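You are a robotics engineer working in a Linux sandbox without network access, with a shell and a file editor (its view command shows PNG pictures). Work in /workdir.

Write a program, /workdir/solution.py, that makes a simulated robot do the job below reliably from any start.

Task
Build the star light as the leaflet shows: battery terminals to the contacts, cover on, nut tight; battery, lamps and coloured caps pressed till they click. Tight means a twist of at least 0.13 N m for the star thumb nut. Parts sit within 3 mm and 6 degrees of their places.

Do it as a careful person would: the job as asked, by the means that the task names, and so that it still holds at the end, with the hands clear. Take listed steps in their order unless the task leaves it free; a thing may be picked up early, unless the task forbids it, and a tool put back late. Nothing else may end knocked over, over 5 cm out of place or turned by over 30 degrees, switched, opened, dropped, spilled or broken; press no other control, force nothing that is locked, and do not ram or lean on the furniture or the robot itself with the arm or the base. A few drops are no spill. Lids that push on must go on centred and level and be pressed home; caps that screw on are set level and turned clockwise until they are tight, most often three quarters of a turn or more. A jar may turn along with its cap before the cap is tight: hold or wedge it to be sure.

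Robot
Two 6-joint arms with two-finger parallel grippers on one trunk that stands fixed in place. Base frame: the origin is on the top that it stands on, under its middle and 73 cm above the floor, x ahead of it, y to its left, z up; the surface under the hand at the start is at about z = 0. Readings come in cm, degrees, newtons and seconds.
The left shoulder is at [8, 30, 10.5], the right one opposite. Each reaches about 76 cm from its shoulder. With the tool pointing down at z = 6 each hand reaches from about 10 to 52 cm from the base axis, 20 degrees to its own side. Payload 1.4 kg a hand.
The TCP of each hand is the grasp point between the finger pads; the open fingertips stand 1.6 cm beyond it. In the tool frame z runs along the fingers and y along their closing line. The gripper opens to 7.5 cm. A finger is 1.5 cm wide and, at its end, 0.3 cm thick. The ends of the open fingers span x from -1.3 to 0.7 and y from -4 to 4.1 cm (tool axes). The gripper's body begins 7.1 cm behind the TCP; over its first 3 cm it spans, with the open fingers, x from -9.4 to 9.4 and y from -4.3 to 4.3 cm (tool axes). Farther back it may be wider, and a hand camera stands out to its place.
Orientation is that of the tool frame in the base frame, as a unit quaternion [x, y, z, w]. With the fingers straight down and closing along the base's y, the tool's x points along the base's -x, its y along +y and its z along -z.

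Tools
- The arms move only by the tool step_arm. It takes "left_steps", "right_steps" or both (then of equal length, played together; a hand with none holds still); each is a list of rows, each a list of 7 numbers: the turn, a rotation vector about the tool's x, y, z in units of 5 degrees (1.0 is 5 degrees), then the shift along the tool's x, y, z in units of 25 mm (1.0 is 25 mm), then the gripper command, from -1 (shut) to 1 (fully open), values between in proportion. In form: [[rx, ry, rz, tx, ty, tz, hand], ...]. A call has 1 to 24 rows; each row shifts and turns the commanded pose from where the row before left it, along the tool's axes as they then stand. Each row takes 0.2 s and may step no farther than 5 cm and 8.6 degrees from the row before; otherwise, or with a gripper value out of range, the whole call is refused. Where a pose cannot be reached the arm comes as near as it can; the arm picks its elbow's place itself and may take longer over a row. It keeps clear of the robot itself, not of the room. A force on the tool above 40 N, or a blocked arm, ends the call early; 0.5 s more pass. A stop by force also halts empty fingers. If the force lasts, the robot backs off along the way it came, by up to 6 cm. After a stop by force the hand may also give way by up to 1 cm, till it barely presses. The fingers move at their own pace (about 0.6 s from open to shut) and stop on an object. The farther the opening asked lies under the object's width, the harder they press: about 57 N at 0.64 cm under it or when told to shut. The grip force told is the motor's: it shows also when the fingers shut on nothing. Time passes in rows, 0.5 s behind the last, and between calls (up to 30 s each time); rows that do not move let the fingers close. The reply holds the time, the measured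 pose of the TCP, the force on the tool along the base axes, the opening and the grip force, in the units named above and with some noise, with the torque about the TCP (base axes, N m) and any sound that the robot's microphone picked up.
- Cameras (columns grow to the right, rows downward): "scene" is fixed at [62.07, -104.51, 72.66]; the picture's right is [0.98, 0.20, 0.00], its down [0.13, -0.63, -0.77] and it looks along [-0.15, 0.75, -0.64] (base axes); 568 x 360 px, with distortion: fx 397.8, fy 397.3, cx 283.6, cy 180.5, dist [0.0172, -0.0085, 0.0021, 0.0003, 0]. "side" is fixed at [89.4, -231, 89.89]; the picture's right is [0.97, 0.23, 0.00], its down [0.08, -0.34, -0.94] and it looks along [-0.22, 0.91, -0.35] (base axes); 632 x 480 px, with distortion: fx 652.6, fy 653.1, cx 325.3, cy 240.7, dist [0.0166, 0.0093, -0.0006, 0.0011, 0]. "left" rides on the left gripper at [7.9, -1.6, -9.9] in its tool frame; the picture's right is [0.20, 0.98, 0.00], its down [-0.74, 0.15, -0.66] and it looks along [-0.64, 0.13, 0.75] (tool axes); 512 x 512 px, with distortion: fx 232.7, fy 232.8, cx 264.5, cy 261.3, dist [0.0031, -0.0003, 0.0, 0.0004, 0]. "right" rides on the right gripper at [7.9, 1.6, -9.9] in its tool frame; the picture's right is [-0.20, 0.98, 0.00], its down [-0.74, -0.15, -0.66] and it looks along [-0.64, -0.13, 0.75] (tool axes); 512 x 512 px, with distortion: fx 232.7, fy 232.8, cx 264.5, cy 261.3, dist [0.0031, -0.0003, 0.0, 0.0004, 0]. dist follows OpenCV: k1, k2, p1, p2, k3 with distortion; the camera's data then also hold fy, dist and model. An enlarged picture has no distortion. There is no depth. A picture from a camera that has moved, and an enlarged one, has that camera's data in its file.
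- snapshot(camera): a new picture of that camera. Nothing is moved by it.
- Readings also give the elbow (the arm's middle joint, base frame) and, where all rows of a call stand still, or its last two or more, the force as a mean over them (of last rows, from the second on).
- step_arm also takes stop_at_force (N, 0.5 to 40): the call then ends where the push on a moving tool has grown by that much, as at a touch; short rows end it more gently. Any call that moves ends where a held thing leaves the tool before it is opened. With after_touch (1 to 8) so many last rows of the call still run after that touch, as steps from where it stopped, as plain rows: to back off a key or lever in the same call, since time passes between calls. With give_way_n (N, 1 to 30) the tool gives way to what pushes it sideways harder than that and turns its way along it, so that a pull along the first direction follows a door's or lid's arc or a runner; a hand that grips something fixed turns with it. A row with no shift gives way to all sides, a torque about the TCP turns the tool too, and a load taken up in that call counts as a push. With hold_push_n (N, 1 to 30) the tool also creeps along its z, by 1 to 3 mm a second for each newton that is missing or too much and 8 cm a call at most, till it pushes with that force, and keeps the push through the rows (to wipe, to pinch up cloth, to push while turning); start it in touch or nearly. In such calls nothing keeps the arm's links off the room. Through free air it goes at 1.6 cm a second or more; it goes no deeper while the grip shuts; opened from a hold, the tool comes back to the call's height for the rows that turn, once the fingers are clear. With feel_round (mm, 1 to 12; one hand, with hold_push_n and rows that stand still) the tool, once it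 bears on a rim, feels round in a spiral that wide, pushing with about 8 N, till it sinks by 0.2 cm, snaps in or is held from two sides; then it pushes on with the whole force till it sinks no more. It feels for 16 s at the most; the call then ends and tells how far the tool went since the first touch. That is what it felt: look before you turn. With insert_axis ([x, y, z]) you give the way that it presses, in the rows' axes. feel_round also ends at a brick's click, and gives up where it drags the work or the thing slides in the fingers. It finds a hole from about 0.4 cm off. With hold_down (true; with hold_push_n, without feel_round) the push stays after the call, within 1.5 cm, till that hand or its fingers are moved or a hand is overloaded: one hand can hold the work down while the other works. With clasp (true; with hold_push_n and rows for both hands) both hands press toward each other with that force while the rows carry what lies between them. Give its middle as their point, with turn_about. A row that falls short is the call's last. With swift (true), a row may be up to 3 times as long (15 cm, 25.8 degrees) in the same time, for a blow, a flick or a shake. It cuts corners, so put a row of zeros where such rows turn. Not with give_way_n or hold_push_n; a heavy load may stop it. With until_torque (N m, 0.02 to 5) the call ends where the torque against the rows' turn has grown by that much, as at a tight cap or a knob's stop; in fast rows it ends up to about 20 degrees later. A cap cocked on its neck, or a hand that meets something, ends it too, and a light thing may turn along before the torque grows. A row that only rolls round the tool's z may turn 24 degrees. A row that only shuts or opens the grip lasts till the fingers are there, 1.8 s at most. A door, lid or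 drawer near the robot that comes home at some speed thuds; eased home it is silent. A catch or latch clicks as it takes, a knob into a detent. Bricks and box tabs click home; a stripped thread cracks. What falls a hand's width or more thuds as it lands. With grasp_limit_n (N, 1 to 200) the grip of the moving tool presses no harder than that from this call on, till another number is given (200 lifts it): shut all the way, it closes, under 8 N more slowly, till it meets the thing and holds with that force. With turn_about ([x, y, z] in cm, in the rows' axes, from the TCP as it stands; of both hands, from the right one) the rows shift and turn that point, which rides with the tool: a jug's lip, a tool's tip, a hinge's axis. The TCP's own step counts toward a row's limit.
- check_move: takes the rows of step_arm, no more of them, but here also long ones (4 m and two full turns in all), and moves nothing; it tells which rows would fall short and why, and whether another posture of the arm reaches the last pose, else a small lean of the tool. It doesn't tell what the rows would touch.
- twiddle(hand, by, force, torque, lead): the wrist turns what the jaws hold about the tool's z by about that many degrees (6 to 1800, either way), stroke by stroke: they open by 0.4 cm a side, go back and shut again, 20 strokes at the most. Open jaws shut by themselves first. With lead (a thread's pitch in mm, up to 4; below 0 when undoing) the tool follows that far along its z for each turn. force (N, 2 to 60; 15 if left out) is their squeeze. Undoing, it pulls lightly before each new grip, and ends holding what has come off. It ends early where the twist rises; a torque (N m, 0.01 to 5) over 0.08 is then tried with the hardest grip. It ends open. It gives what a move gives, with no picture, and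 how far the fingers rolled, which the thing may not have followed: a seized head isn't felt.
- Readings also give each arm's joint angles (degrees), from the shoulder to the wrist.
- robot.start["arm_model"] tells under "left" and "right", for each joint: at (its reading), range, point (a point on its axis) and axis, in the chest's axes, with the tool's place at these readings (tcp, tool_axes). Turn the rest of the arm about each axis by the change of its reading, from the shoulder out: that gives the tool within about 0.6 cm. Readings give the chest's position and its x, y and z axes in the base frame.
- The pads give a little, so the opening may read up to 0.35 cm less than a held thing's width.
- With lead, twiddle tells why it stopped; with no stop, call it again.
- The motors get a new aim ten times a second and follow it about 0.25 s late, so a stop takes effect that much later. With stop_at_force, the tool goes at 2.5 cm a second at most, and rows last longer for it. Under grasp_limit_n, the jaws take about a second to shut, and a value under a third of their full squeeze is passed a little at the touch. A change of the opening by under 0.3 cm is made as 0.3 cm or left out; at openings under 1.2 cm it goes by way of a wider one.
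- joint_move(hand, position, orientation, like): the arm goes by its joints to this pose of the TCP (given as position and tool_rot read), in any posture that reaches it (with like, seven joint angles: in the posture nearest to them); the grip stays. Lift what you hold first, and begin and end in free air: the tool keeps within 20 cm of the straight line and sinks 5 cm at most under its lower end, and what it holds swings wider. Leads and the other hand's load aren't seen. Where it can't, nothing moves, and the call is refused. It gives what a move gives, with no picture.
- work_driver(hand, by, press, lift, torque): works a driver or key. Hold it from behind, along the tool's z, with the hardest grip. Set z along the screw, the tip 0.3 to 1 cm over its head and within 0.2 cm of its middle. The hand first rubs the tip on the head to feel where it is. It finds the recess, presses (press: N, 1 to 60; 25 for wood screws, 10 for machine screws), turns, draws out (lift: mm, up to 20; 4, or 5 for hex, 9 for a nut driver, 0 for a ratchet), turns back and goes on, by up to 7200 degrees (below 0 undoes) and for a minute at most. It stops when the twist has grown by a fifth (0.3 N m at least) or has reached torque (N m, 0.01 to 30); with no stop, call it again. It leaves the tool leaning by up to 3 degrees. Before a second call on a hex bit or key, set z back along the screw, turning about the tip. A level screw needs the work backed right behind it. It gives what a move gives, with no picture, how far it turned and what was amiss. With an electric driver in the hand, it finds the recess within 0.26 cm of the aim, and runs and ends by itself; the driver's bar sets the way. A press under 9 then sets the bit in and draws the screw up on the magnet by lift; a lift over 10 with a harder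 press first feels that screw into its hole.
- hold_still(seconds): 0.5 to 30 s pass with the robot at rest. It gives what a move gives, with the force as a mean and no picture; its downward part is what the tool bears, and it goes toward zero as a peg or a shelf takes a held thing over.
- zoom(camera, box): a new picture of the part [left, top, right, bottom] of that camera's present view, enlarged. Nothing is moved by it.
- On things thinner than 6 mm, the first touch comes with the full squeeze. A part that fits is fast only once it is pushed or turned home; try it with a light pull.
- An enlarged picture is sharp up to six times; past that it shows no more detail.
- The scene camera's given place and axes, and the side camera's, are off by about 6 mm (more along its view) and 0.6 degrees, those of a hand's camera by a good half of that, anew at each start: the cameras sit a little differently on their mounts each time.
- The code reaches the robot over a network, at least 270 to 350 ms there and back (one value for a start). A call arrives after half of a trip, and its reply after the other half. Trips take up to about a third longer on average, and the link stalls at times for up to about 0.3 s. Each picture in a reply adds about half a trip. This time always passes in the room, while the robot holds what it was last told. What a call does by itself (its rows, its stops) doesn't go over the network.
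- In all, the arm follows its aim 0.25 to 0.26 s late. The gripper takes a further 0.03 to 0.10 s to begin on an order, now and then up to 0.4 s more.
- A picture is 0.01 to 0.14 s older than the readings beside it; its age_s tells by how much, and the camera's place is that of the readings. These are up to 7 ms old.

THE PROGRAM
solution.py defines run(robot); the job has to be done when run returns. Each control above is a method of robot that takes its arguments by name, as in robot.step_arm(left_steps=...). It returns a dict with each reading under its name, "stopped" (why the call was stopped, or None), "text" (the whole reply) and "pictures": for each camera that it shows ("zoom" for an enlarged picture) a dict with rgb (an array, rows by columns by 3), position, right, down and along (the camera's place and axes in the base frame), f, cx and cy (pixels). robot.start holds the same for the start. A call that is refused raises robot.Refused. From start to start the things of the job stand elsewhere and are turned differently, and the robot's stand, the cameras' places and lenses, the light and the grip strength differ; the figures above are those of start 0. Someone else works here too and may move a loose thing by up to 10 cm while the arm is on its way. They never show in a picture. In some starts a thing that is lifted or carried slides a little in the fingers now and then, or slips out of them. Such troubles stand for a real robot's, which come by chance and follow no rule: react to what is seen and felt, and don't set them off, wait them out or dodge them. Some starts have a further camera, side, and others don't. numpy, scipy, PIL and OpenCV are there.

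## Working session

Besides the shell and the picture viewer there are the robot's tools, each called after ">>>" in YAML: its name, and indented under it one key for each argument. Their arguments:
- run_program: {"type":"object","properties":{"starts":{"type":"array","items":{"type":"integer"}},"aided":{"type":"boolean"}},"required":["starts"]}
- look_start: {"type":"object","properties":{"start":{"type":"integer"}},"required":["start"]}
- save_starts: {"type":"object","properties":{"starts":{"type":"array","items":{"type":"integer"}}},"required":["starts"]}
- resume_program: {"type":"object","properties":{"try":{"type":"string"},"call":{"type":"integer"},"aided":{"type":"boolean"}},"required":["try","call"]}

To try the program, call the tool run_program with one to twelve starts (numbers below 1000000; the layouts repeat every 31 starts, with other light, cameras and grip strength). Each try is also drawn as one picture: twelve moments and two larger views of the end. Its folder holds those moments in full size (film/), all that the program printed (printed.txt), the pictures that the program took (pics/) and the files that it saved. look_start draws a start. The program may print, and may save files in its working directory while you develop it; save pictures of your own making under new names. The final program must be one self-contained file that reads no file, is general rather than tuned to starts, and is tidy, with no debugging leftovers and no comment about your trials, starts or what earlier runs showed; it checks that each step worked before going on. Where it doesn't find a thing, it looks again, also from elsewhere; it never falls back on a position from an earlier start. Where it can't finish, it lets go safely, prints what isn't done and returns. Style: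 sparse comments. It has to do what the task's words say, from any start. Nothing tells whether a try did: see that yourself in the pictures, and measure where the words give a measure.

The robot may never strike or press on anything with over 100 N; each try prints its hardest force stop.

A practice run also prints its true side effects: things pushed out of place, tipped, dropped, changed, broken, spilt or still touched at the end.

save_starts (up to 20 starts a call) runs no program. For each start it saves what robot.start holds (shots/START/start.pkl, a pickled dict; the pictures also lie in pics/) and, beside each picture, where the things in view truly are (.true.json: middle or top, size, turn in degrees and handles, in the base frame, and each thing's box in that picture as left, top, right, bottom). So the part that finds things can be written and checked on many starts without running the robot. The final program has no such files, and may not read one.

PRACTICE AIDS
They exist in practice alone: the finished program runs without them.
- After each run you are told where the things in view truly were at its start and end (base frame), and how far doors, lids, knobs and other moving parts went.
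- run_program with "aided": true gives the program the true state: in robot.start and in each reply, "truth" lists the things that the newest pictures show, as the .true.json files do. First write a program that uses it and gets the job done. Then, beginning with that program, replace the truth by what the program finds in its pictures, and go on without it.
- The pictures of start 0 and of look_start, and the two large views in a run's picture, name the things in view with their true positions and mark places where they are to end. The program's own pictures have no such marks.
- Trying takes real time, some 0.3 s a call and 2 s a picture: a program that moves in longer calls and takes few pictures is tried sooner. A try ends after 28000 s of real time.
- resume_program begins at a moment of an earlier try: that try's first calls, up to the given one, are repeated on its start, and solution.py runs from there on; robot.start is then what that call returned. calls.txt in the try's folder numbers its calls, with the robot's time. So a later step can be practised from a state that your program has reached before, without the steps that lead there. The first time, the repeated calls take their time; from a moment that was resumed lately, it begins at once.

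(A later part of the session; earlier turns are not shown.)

```bash
cd /workdir; ./L 057_start708 "CHOOSE cover" | grep -v "lower\|CHECKP\|fingers" | head -72 | cut -c1-170; ls runs/057_start708 | grep "sits.jpg" | head -4
```

```text
[75 242s] CHOOSE cover [2.74]
[79 248s] cand battery [-31.72 -2.76 2.29] battery 0.62 0
[80 248s] cand lamp [-40.64 -11.75 1.67] lamp 0.17 2
[81 248s] confirm cover 0.9 0.9 [ 0.37 -0.2 0.01 1.04 -1.04 -0.81] [-34.95 -5.81 1.63] [ 0.12 -0.11 0.99]
[81 248s] plan cover 1.6 open 5.6 width 4.0 True tool z [ 0.17 0. -0.99] y [-0.64 0.76 -0.11] [-0.38 -0.25 0.02 -1.31 -1.5 0.87]
[85 290s] at grip [-0.01 0.06 0.03] [0.37 0.06 0.1 ] [ 0.2 -0.8 1.3]
[86 292s] closed 3.92 4.0 23.7 [-0.11 0.14 -0.12]
[87 294s] bring cover [1.31] [ 0. 0. -1.]
[91 300s] in hand cover 0.7 0.61 [-0.01 -0.01 -0.02 -0.11 -0.25 -0.26] at [-0. -0.01 1.18]
[93 300s] sight 0.73 581 [ 0.11 0.05 -0.24 -0.12 0.08 -0.11]
[97 307s] dip [ 0.03 0.01 -0. ] 0.29
[98 308s] sink 0.6 [-0.08 0.02 0.66] 0.69 [-2.6 -0.4 1.4]
[99 310s] dipped [-0.04 -0.01 0.27] 0.3 [-1.5 0.4 1.2]
[100 312s] sunk [-0.07 -0.01 -0.2 ] -0.01 [1.3 0.5 7.1]
[105 317s] sight 0.75 657 [ 0.04 -0.02 -0.17 -0.3 0.14 0.06]
[105 317s] sits cover 0.99 0.87 [-0.08 0. -0.1 0.51 -0.77 0.79]
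[105 317s] CHOOSE nut [0.71]
[109 322s] confirm nut 0.55 0.56 [ 0.03 0.18 -0.01 0.02 -0.03 0.81] [-22.57 -7.71 1.59] [-0. -0. 1.]
[109 322s] plan nut 0.5 open 3.96 width 2.36 True tool z [-0. -0. -1.] y [-0.26 0.96 -0. ] [-0.07 0.18 0.02 -0.05 -0.03 -1.55]
[113 331s] at grip [ 0.01 0.04 -0.01] [0.37 0.58 0.85] [-0.4 0. 1.3]
[114 333s] closed 2.2 2.36 22.9 [ 0. 0.02 -0.11]
[115 335s] bring nut [0.66 3.7 ] [ 0.01 -0. -1. ]
[116 341s] DROP nut 14 21
[116 341s] TROUBLE stopped on the way: TEST DROP nut
[121 347s] survey [ 23.25 17.01 67.39 80.86 89.51 -74.49] ['nut']
[122 347s] cand nut [-5.21 -4.19 1.59] nut 0.67 1
[122 347s] CHOOSE nut [1.55]
[126 360s] confirm nut 0.43 0.43 [-0.07 0.15 -0.01 0.06 -0.09 -0.5 ] [-4.59 -4.28 3.12] [0. 0.02 1. ]
[126 360s] plan nut 2.4 open 3.36 width 2.36 True tool z [ 0. 0.02 -1. ] y [-0.94 0.34 0. ] [-0.1 0.15 0.02 0.15 -0.28 1.14]
[130 369s] at grip [-0.02 0.06 -0.05] [-0.25 0.08 -0.06] [ 0.8 -0.5 1.6]
[131 371s] closed 2.3 2.36 22.4 [-0.08 0.14 -0.11]
[132 372s] bring nut [0.61 3.65] [ 0. -0. -1.]
[133 376s] DROP nut 2 14
[133 376s] TROUBLE stopped on the way: TEST DROP nut
[138 382s] survey [ 19.65 24.53 76.83 78.94 89.41 -40.57] ['nut']
[139 382s] confirm lamp 0.48 0.47 [ 0.19 -0.06 0.06 -0.97 0.14 -0. ] [-27.66 19.76 0.59] [-1. -0. -0.01]
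[140 382s] confirm lamp 0.49 0.53 [ 0.02 0.27 -0.04 1. 0.38 0.03] [-18.62 2.47 1.65] [-1. 0. -0.01]
[141 382s] cand nut [-4.62 -3.37 1.59] nut 0.62 1
[141 382s] CHOOSE nut [3.5]
[145 396s] confirm nut 0.5 0.46 [-0.15 0.19 -0.01 0.11 0.02 0.93] [-4.3 -3.99 3.17] [0. 0.01 1. ]
[145 396s] plan nut 3.4 open 3.36 width 2.36 True tool z [-0. 0.01 -1. ] y [-0.9 0.43 0.01] [-0.13 0.21 -0.23 -0.28 -0.27 8.25]
[152 407s] at grip [-0.15 -0.19 0.04] [ 0.2 -0.16 0.15] [3.6 1.8 0.8]
[153 409s] closed 2.16 2.36 22.1 [-0.09 -0.15 0.05]
[154 410s] bring nut [0.61 3.66] [-0. 0. -1.]
[158 417s] in hand nut 0.34 0.57 [ 0.09 0. 0.01 0.1 0. -0.08] at [-0.11 0. 1.51]
[158 417s] or 0.38 0.57 [ 0.12 0.03 -0. 1.92 -3.74 -3.13]
[160 417s] sight 0.73 804 [ 0.12 0.03 -0.19 -0.28 0.09 -0.23]
[163 423s] dip [0.02 0.09 0. ] 0.47
[164 424s] dip [ 0.01 -0.05 0. ] 0.31
[165 425s] dip [ 0.01 -0.01 -0. ] 0.28
[166 427s] sink 0.5 [-0.01 0. 0.69] 0.7 [-0.7 0.5 0.6]
[167 428s] dipped [-0.04 -0.05 0.06] 0.06 [-2.8 -0.8 -0.6]
[168 430s] sunk [-0.02 -0.04 -0.01] -0.0 [-5.9 -1.2 0.3]
[170 438s] STOP step_arm stopped in row 18 (right hand): the torque grew by the amount asked; the commanded pose is now the measured one
[170 438s] stroke [-0.29 0.01 0.01] [ 0.02 -0.01 -0.06] 2.23 7.85506279324666
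[171 439s] twist [ 0.02 -0.02 0.07] 2.23 7.663523655124505
[172 441s] twist [-0.04 -0.04 0.11] 2.23 9.950544988664904
[173 442s] twist [-0.03 -0.04 0.11] 2.23 13.035855311634887
[174 444s] twist [-0.1 -0.02 0.15] 2.23 15.377768843847697
[175 445s] twist [ 0.01 -0.07 0.07] 2.23 18.297425370761168
[176 447s] twist [-0.11 0.01 0.14] 2.23 20.743679327269916
[177 448s] twist [-0.01 -0.05 0.1 ] 2.23 23.846143576786808
[178 450s] twist [-0.07 -0.05 0.12] 2.23 26.180930521084786
[183 457s] sight 0.78 847 [ 0.01 0.12 -0.15 -0.28 -0.03 0.12]
[184 459s] regrip [-0.06 -0.05 -0.02]
[187 465s] STOP step_arm stopped in row 4 (right hand): the torque grew by the amount asked; the commanded pose is now the measured one
[187 465s] stroke [ 0.04 -0.13 -0.02] [-0.02 0.02 -0.08] 2.3 -76.4126628422897
[188 467s] twist [0.08 0.18 0.08] 2.3 -75.37117434141108
[189 468s] twist [-0.02 0.11 0.29] 2.3 -73.84823765956183
[194 473s] sight 0.72 654 [ 0.07 -0.07 -0.21 -0.46 0.21 -0.12]
[194 473s] sits nut 0.67 0.73 [ 0.04 -0.04 -0.01 0.15 1.09 0.42]
[194 473s] CHOOSE lamp [20.63 1.91 8.66 7.98 8.87]
d0105_sits.jpg
d0194_sits.jpg
d0300_sits.jpg
d0356_sits.jpg
```

```bash
cd /workdir && ls && wc -l src/*
```

```text
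L
__pycache__
build.py
dev
keep
m.png
m2.png
mont.py
pics
runs
shots
solution.py
src
start0
tab.py
view
   145 src/a_geometry.py
   144 src/b_models.py
   296 src/c_vision.py
    87 src/d_space.py
   241 src/e_arm.py
   248 src/f_parts.py
   134 src/g_bench.py
    61 src/h_plan.py
   102 src/i_find.py
   278 src/j_handle.py
   289 src/k_fit.py
   130 src/l_job.py
  2155 total
```

```bash
cd /workdir && cat src/l_job.py src/k_fit.py
```

```text
# ---------------------------------------------------------------- the job

class Builder(Fitter):
    """Works through the leaflet's steps."""

    def too_far(self, part, grip):
        return norm((apply(self.arm.kit, part.body.p) - self.arm.base)[:2]) > 66 and grip.cost + 3 * part.failures > 21

    def moved_first(self, part, grip):
        """Draws or shoves a part along the table if even the best grip on it is poor; tells whether it did."""
        far, hemmed_in = self.too_far(part, grip), grip.cost + 4 * len(part.bad_grips) > 45
        if (far or hemmed_in) and part.times_moved < 4 + part.failures:
            part.times_moved += 1
            if far and self.draw_nearer(part) or self.shove(part):
                return True
        if not np.isfinite(grip.cost):
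            part.body = None
            raise Trouble(f"no grip on the {part.kind.name}")
        return False

    def easiest(self, parts):
        """The part to take up next and the grip on it; it may be one that lies in the way of these."""
        grips = [self.plan(part, self.space(part)) for part in parts]
        k = np.argmin([grip.cost + 3 * part.failures for part, grip in zip(parts, grips)])
        part = self.current = parts[k]
        log('CHOOSE', part.kind.name, np.array([grip.cost for grip in grips]))  #DBG
        if np.isfinite(grips[k].cost) or self.too_far(part, grips[k]):
            return part, grips[k]
        alone = self.plan(part, Space(self.ground, [other.body for other in self.parts if other.fitted]))
        for other in self.loose() if np.isfinite(alone.cost) else []:
            rooms = Space(0 * self.ground, [other.body]).hand_rooms(alone.T, alone.width, 1.0, 0.4)
            in_the_way = other is not part and min(rooms) < 0.1
            if in_the_way and np.isfinite((grip := self.plan(other, self.space(other))).cost):
                return other, grip
        return part, grips[k]

    def advance(self, todo):
        """Does the next thing that one of these parts needs."""
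        if self.star_lost:
            self.find_star()
        elif self.held:
            if self.held not in todo or not self.fit():
                self.set_down()
        elif lost := [part for part in self.missing() if not part.searched]:
            self.survey(lambda: all(part.body for part in lost), 5)
            for part in lost:
                part.searched = not part.body
        elif placed := [part for part in todo if part.place is not None]:
            self.current = placed[0]
            self.make_fast(placed[0])
        elif seen := [part for part in todo if part.body]:
            part, grip = self.easiest(seen)
            if not self.moved_first(part, grip) and (not self.pick(part, grip) or part not in todo):
                self.set_down()
        else:
            self.survey(lambda: any(part.body for part in todo))
            if not any(part.body for part in todo):
                self.empty_spots.clear()
                raise Trouble(f"the {todo[0].kind.name} was not found")

    def recover(self):
        """Gets the hand free after a step went wrong."""
        arm, part = self.arm, self.held
        arm.send(np.zeros((4, 6)))
        if part and (arm.width < EMPTY or part.place is not None):
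            if part.place is None:
                part.last_seen = apply(arm.T, PADS)
            self.held = None
        if not self.held and arm.opening == 0 and arm.width > EMPTY:
            arm.set_opening(min(arm.width + 1, FULL_OPEN))
        if (height := apply(arm.T, TIPS)[2]) < 9:
            self.lift(min(10 - height, 4.5))

    def complete(self, group):
        troubles = 0
        for _ in range(12 * len(group) + 12):
            todo = [part for part in group if not part.fitted]
            if not todo:
                return
            self.current = self.held or todo[0]
            try:
                self.advance(todo)
                checkpoint(self, [p.kind.name for p in self.parts if p.fitted][-1:])  #DBG
            except (Trouble, ValueError) as trouble:
                log('TROUBLE', trouble); isinstance(trouble, Trouble) or print(__import__('traceback').format_exc())  #DBG
                print(f"Setback: {trouble}.")
                troubles += 1
                self.current.failures += 1
                self.recover()
                if troubles > 5 + 2 * len(group):
                    raise
        raise Trouble(f"the {self.current.kind.name} could not be brought to its place")

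    def build(self):
        self.park_other_arm()
        self.calibrate()
        self.survey(lambda: not self.missing())
        checkpoint(self, 'surveyed')  #DBG
        self.assemble()

    def assemble(self):
        for kinds in ([BATTERY], [COVER], [NUT], [LAMP], CAPS.values()):
            self.complete([part for part in self.parts if part.kind in kinds])

    def withdraw(self):
        """Lays down what is still held and takes the hand clear of the work."""
        arm = self.arm
        for _ in range(3 if len(self.perches) else 0):
            try:
                if self.held:
                    self.set_down()
                return self.travel(arm.tool(self.perches[effort(self.perches, arm.q).argmin()]))
            except Trouble:
                self.recover()
        if self.held:
            arm.go(shift(z=-arm.T[2, 3]) @ arm.T, stop_at_force=8)
            self.let_go(arm.width + 1)


def run(robot):
    builder = Builder(robot)
    robot.bench = builder  #DBG
    try:
        builder.build()
    except Exception as trouble:
        isinstance(trouble, Trouble) or print(__import__('traceback').format_exc())  #DBG
        print(f"Stopped: {trouble}.")
    builder.withdraw()
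    left = [part.kind.name for part in builder.parts if not part.fitted]
    print(f"Not fitted: {', '.join(left)}." if left else "The star light is built.")
# ------------------------------------------------------------ fitting parts

# The nut is turned in strokes from this roll of the wrist. The torque read includes the wrist's own friction.
FIRST_ROLL, STROKE, TIGHT = -100, 205, 0.28
# Where the battery is set on, from its place; a little to the rear its terminals clear the contact block.
PECKS = (0.13, 0), (0.13, 0.13), (0.13, -0.13), (0.28, 0), (0, 0), (0.13, 0)


def unwound(q):
    return np.abs(q[:, 5] - FIRST_ROLL) / 10


class Fitter(Handler):
    """Brings parts to their places on the star and makes them fast."""

    def move_star(self, T):
        T = pose(rot(Z, heading(T[:3, 0])), (*T[:2, 3], 0))
        for part in self.parts:
            if part.place is not None:
                part.put(T @ inv(self.star.T) @ part.body.T)
        self.star = STAR.at(T)
        self.lay_ground()

    def sight(self, place):
        """Where a place lies as seen from here, and a close picture of it. The star may have slid on its board."""
        arm, whole = self.arm, self.arm.snapshot()
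        load = [self.held.kind.shape.at(arm.T @ self.held.in_hand)] if self.held else []
        others = self.scenery()[1:] + load
        fit = Fit(self.star, [whole], others, [0.4, 0.4, 0.1, 0.3, 0.3, 1.5], reaches=(12, 6, 4), step=4)
        if fit.support < 0.5:
            fit = Fit(self.star, [whole], others, [2, 2, 0.1, 0.3, 0.3, 10], reaches=(60, 40, 24, 12, 6, 4), step=4)
        if fit.support < 0.45:
            self.star_lost = True
            raise Trouble("the star was not seen")
        self.move_star(fit.T)
        point = apply(self.star.T, place[:3, 3])
        close = arm.zoom(point, 11)
        fit = Fit(STAR.at(fit.T), [whole, close.crop(point, 12, 35)], self.scenery()[1:] + load,
                  [0.15, 0.15, 0.1, 0.4, 0.4, 0.4], pose(p=point), (5, 4, 3), step=4)
        log('sight', round(fit.support, 2), fit.count, untwist(fit.T)); dump(close, 'sight', [STAR.at(fit.T)], self.scenery()[1:] + load)  #DBG
        return fit.T @ place, close

    def find_star(self):
        """Looks from high up for a star that has been pushed away."""
        self.star_lost = False
        for q in self.perches[::len(self.perches) // 4 + 1]:
            self.travel(self.arm.tool(q))
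            view = self.arm.snapshot()
            fits = [Fit(STAR.at(shift(x, y) @ self.star.T @ pose(rot(Z, yaw))), [view], [BOARD],
                        [2, 2, 0.1, 0.3, 0.3, 10], reaches=(30, 20, 12, 6, 4), step=8)
                    for x, y, yaw in grid(range(-12, 13, 4), range(-12, 13, 4), (-20, 0, 20)).T]
            fit = max(fits, key=lambda fit: fit.support * min(fit.count / 150, 1))
            log('find star', round(fit.support, 2), fit.count, untwist(fit.T)); dump(view, 'star', [STAR.at(fit.T)], [BOARD])  #DBG
            if fit.support > 0.5:
                return self.move_star(fit.T)

    def awkwardness(self, place, space):
        """How hard a socket is to reach with a lamp that was taken up lying, and so is held slantwise."""
        slantwise = self.final_grips(LAMP) & (np.abs(LAMP.grips[:, 2, 0] - 0.7) < 0.1)
        return np.minimum(self.grips_at(LAMP, self.goal(place), space, slantwise).cost[slantwise], 12).mean()

    def choose_place(self):
        """The free place for the held part and the way to hold it there; a lamp held upright takes a hard one."""
        kind, space, options = self.held.kind, self.space(), []
        for place, slack in itertools.product(self.free_places(kind), (0, 0.3) if kind.is_round else (0,)):
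            grip = self.holding_at(shift(z=slack) @ self.goal(place), space, unwound if kind is NUT else None)
            cost = grip.cost + 10 * slack - (0.6 * self.awkwardness(place, space) if kind is LAMP else 0)
            options.append((cost, place, grip._replace(T=shift(z=-slack) @ inv(SHORT) @ grip.T)))
        log('bring', kind.name, np.array([o[0] for o in options]), min(options, key=lambda o: o[0])[2].T[:3, 2])  #DBG
        return min(options, key=lambda option: option[0])[1:]

    def bring(self):
        """Holds the part above a free place; returns that, the tool's pose with the part seated, and the opening."""
        arm, part = self.arm, self.held
        kind = part.kind
        for _ in range(4):
            place, grip = self.choose_place()
            if not np.isfinite(grip.cost):
                return None
            T, before = grip.T, part.in_hand
            if norm(untwist(inv(self.above(T, kind.hover)) @ arm.T) / (1.5, 1.5, 1.5, 12, 12, 12)) > 1:
                self.travel(self.above(T, kind.hover + 0.8))
            arm.aim(self.above(T, kind.hover), before[:3, 3])
            self.look_in_hand()
            if norm((part.in_hand - before)[:3, 3]) < 0.5 and angle_between(before[:3, 2], part.in_hand[:3, 2]) < 6:
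                break
        P = inv(self.star.T @ place) @ T @ before
        P = self.sight(place)[0] @ P
        if kind.is_round:
            held = T[:3, :3] @ part.in_hand[:3, :3]
            P = pose(swing(held[:, 2], P[:3, 2]) @ held, P[:3, 3])
        return place, P @ inv(part.in_hand), grip.opening

    def clicked(self):
        return self.arm.heard.rfind("snap") > self.arm.heard.rfind("pop")

    def plunge(self, T, tip):
        """Takes the held part straight down from just over its place, till it bears on something."""
        arm, entry = self.arm, self.held.kind.entry
        if not arm.dip(shift(z=entry) @ T, tip, 0.5, stop_at_force=8):
            height = entry - 0.5
            while height > 0.3 and arm.height_over(T, tip) < height + 0.4:
                log('  sink', round(height, 1), arm.miss(T, tip), round(arm.height_over(T, tip), 2), arm.reading('ft_force'))  #DBG
                height -= 0.35
                if arm.aim(shift(z=height) @ T, tip, stop_at_force=8):
                    break
        log('  dipped', arm.miss(T, tip), round(arm.height_over(T, tip), 2), arm.reading('ft_force'))  #DBG
        if arm.height_over(T, tip) < entry + 0.9:
            arm.push(5)
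        log('  sunk', arm.miss(T, tip), round(arm.height_over(T, tip), 2), arm.reading('ft_force'))  #DBG

    def peck(self, T, tip):
        """Sets the battery on, at one spot after the other, till it sinks into its bay, and presses it."""
        arm = self.arm
        for n, spot in enumerate(PECKS, 1):
            arm.aim(shift(*spot, BATTERY.entry + 0.45) @ T, tip)
            self.plunge(shift(*spot) @ T, tip)
            if not self.clicked():
                self.check_grip()
            if arm.height_over(T, tip) < (BATTERY.inside if n < len(PECKS) else BATTERY.entry):
                self.press((10, 17, 24))
            log('  pecked', spot, arm.miss(T, tip), round(arm.height_over(T, tip), 2))  #DBG
            if self.clicked() or arm.height_over(T, tip) < 0.1:
                return True
        return False

    def sink(self, T):
        """Lowers the held part into its place; on a rim it feels its way in."""
        arm, kind = self.arm, self.held.kind
        tip, arm.heard = apply(self.held.in_hand, kind.tip), ""
        if not self.lower(T, tip, np.linspace(kind.hover, kind.entry + 0.4, int(kind.hover - kind.entry) + 2)[1:], 9):
            return False
        if kind is BATTERY:
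            return self.peck(T, tip)
        self.plunge(T, tip)
        for width in (3.5,) if kind is LAMP else (2.5, 4):
            if not kind.inside < arm.height_over(T, tip) < kind.entry + 0.9 or self.clicked() or arm.width < EMPTY:
                break
            if not arm.push(8, 3, feel_round=width) and kind is LAMP:
                return self.clicked()
            log('  felt', arm.miss(T, tip), round(arm.height_over(T, tip), 2), arm.reading('ft_force'))  #DBG
        if self.clicked():
            return True
        self.check_grip()
        return arm.height_over(T, tip) < kind.inside + 0.15

    def press(self, forces=(10, 17, 24, 30, 30)):
        """Presses ever harder till the part clicks."""
        for force in forces:
            if self.clicked() or self.arm.push(force):
                break
            log('  press', force, self.arm.T[:3, 3], self.arm.reading('ft_force'), self.arm.width)  #DBG
        self.arm.push(2, 3)
        return self.clicked()

    def check_seat(self, part):
        """Looks whether a part is in its place; returns that place as seen from here."""
        goal, view = self.sight(part.place)
        kind, others = part.kind, self.scenery(part)
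        views = [view.crop(goal[:3, 3], 2 * kind.radius + 4, 45 / kind.radius ** 0.7)]
        fit = rated(Fit(kind.shape.at(goal), views, others, [0.2, 0.2, 0.2, 3, 3, 3], reaches=(16, 8, 4, 3), step=4),
                    kind, views, others)
        off = untwist(inv(goal) @ fit.T)
        log('sits', kind.name, round(fit.merit, 2), round(fit.support, 2), off); dump(view, 'sits', [kind.shape.at(fit.T)], others)  #DBG
        if fit.merit < 0.25 or norm(off[:2]) > 0.4 or norm(off[3:5]) > 10:
            part.place = None
            self.confirm(part)
            raise Trouble(f"the {kind.name} does not sit right")
        return goal

    def leave(self, part, opening, home):
        """Lets go of a part in its place. One that has clicked is fast, and a pull on it would lift the star."""
        self.let_go(opening)
        if not self.clicked():
            self.check_seat(part)
            if not home:
                raise Trouble(f"the {part.kind.name} is not home")
        part.fitted = True

    def fit(self):
        """Puts the held part in its place; tells whether that could be tried in this grip."""
        part = self.held
        part.tries += 1
        if part.tries > (1 if part.kind is LAMP else 3) or not (brought := self.bring()):
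            return False
        kind, (place, T, opening) = part.kind, brought
        if not self.sink(T):
            raise Trouble(f"the {kind.name} did not go in")
        part.place = place
        part.put(self.star.T @ place)
        if kind is NUT:
            self.leave(part, 4, self.tighten(part))
        elif kind in (BATTERY, COVER) or self.clicked():
            self.leave(part, opening, kind is not BATTERY)
        elif kind is LAMP and T[2, 2] < -0.94:
            self.leave(part, opening, self.press())
        else:
            self.let_go(opening)
        return True

    def make_fast(self, part):
        """Finishes a part that stands loose in its place."""
        if self.clicked():
            part.fitted = True
        elif part.kind is NUT:
            self.take_hold(part, NUT.squeeze, unwound)
            self.leave(part, 4, self.tighten(part))
        elif part.kind is LAMP and part.failures % 3 != 1:
            opening, space = self.take_hold(part, 35), self.space()
            hardest = max((self.awkwardness(place, space) for place in self.free_places(LAMP)), default=0)
            if not self.clicked() and hardest > self.awkwardness(part.place, space) + 3:
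                part.place = part.body = None
                self.lift(4)
            else:
                self.leave(part, opening, self.press())
        else:
            self.press_with_tips(part)

    def take_hold(self, part, squeeze, dislike=None):
        """Grips from above a part that stands in its place; returns the opening that there is room for."""
        arm, kind, P = self.arm, part.kind, self.star.T @ part.place
        upright = self.final_grips(kind) & (kind.grips[:, 2, 2] < -0.95)
        choice = self.grips_at(kind, P, self.space(part), upright, dislike)
        grip = choice.best(kind.grip_costs - 10 * choice.T[:, 2, 2] ** 2 - 3 * choice.T[:, 2, 3])[1]
        if not np.isfinite(grip.cost):
            raise Trouble(f"no grip on the {kind.name}")
        arm.opening = grip.opening
        self.travel(self.above(grip.T, 4))
        seen = shift(z=0.2) @ self.check_seat(part)
        self.grasp(part, grip._replace(T=part.body.T @ inv(P) @ grip.T), seen @ inv(part.body.T), squeeze)
        return grip.opening

    def press_with_tips(self, part):
        arm, kind = self.arm, part.kind
        leans = np.array([np.eye(3)] + [rot(axis, angle) for axis in (X, Y) for angle in (12, -12)])
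        turns = (rot(Z, np.arange(0, 10 if kind.is_round else 360, 10))[:, None] @ leans).reshape(-1, 3, 3)
        touches = pose(turns @ rot(X, 180), kind.shape.points[:, 2].max() * Z) @ pose(p=-TIPS)
        choice = Choice(arm, self.space(part), kind.tools(self.goal(part.place), touches), np.zeros(len(touches)))
        touch = choice.best(-30 * choice.T[:, 2, 2] ** 2)[1]
        if not np.isfinite(touch.cost):
            raise Trouble(f"no way to press the {kind.name}")
        T, arm.opening = inv(self.goal(part.place)) @ touch.T, 0
        self.travel(self.above(touch.T, 2.5))
        T = self.check_seat(part) @ T
        self.lower(T, TIPS, (1.3, 0.5))
        home = self.press()
        log('  pressed', arm.miss(T, TIPS))  #DBG
        if not home and part.failures % 3 == 2:
            part.place = None
            raise Trouble(f"the {kind.name} did not click")
        self.leave(part, 0, home)

    def stroke(self, T, axis):
        """Turns the gripped nut clockwise; the push keeps the star from turning along. Tells if it is tight."""
        arm, angles = self.arm, np.linspace(0, STROKE, 42)
        arm.push(6, 4)
        T = shift(z=arm.miss(T, PADS)[2]) @ T
        path = arm.joints(pose(p=axis) @ pose(rot(Z, -angles)) @ pose(p=-axis) @ T, True)
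        stopped = arm.follow(path[1:], until_torque=0.18, hold_push_n=6)
        log('  stroke', arm.miss(T, PADS), arm.reading('torque'), arm.width, arm.q[5])  #DBG
        for _ in range(8 if stopped and arm.width > EMPTY else 0):
            arm.send([(0, 0, 0, 0, 0, 3)] + [(0,) * 6] * 2, hold_push_n=6)
            log('  twist', arm.reading('torque'), arm.width, arm.q[5])  #DBG
            if arm.reading("torque")[2] > TIGHT:
                return True
        return False

    def tighten(self, nut):
        arm = self.arm
        R = self.holding_at(self.goal(nut.place), self.space(), unwound).T[:3, :3]
        R = rot(Z, heading(R[:, 0])) @ rot(X, 180)
        for _ in range(20):
            T = arm.T
            if self.stroke(T, apply(T, nut.in_hand[:3, 3])):
                return True
            arm.set_opening(4)
            self.held, nut.in_hand = None, shift(*nut.in_hand[:2, 3], 1.25)
            T = pose(R, nut.body.p) @ inv(nut.in_hand)
            T[2, 3] = nut.place[2, 3] + 1.25
            angles = np.linspace((heading(R[:, 0]) - heading(arm.T[:3, 0])) % 360, 0, 42)
            arm.follow(arm.joints(pose(p=nut.body.p) @ pose(rot(Z, -angles)) @ pose(p=-nut.body.p) @ T, True))
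            T = pose(R, self.sight(nut.place)[0][:3, 3]) @ inv(nut.in_hand)
            arm.aim(T, PADS)
            log('  regrip', arm.miss(T, PADS))  #DBG
            arm.set_opening(0, grasp_limit_n=NUT.squeeze)
            if arm.width < 1.8:
                raise Trouble("the nut was not gripped")
            self.held = nut
        return False
```

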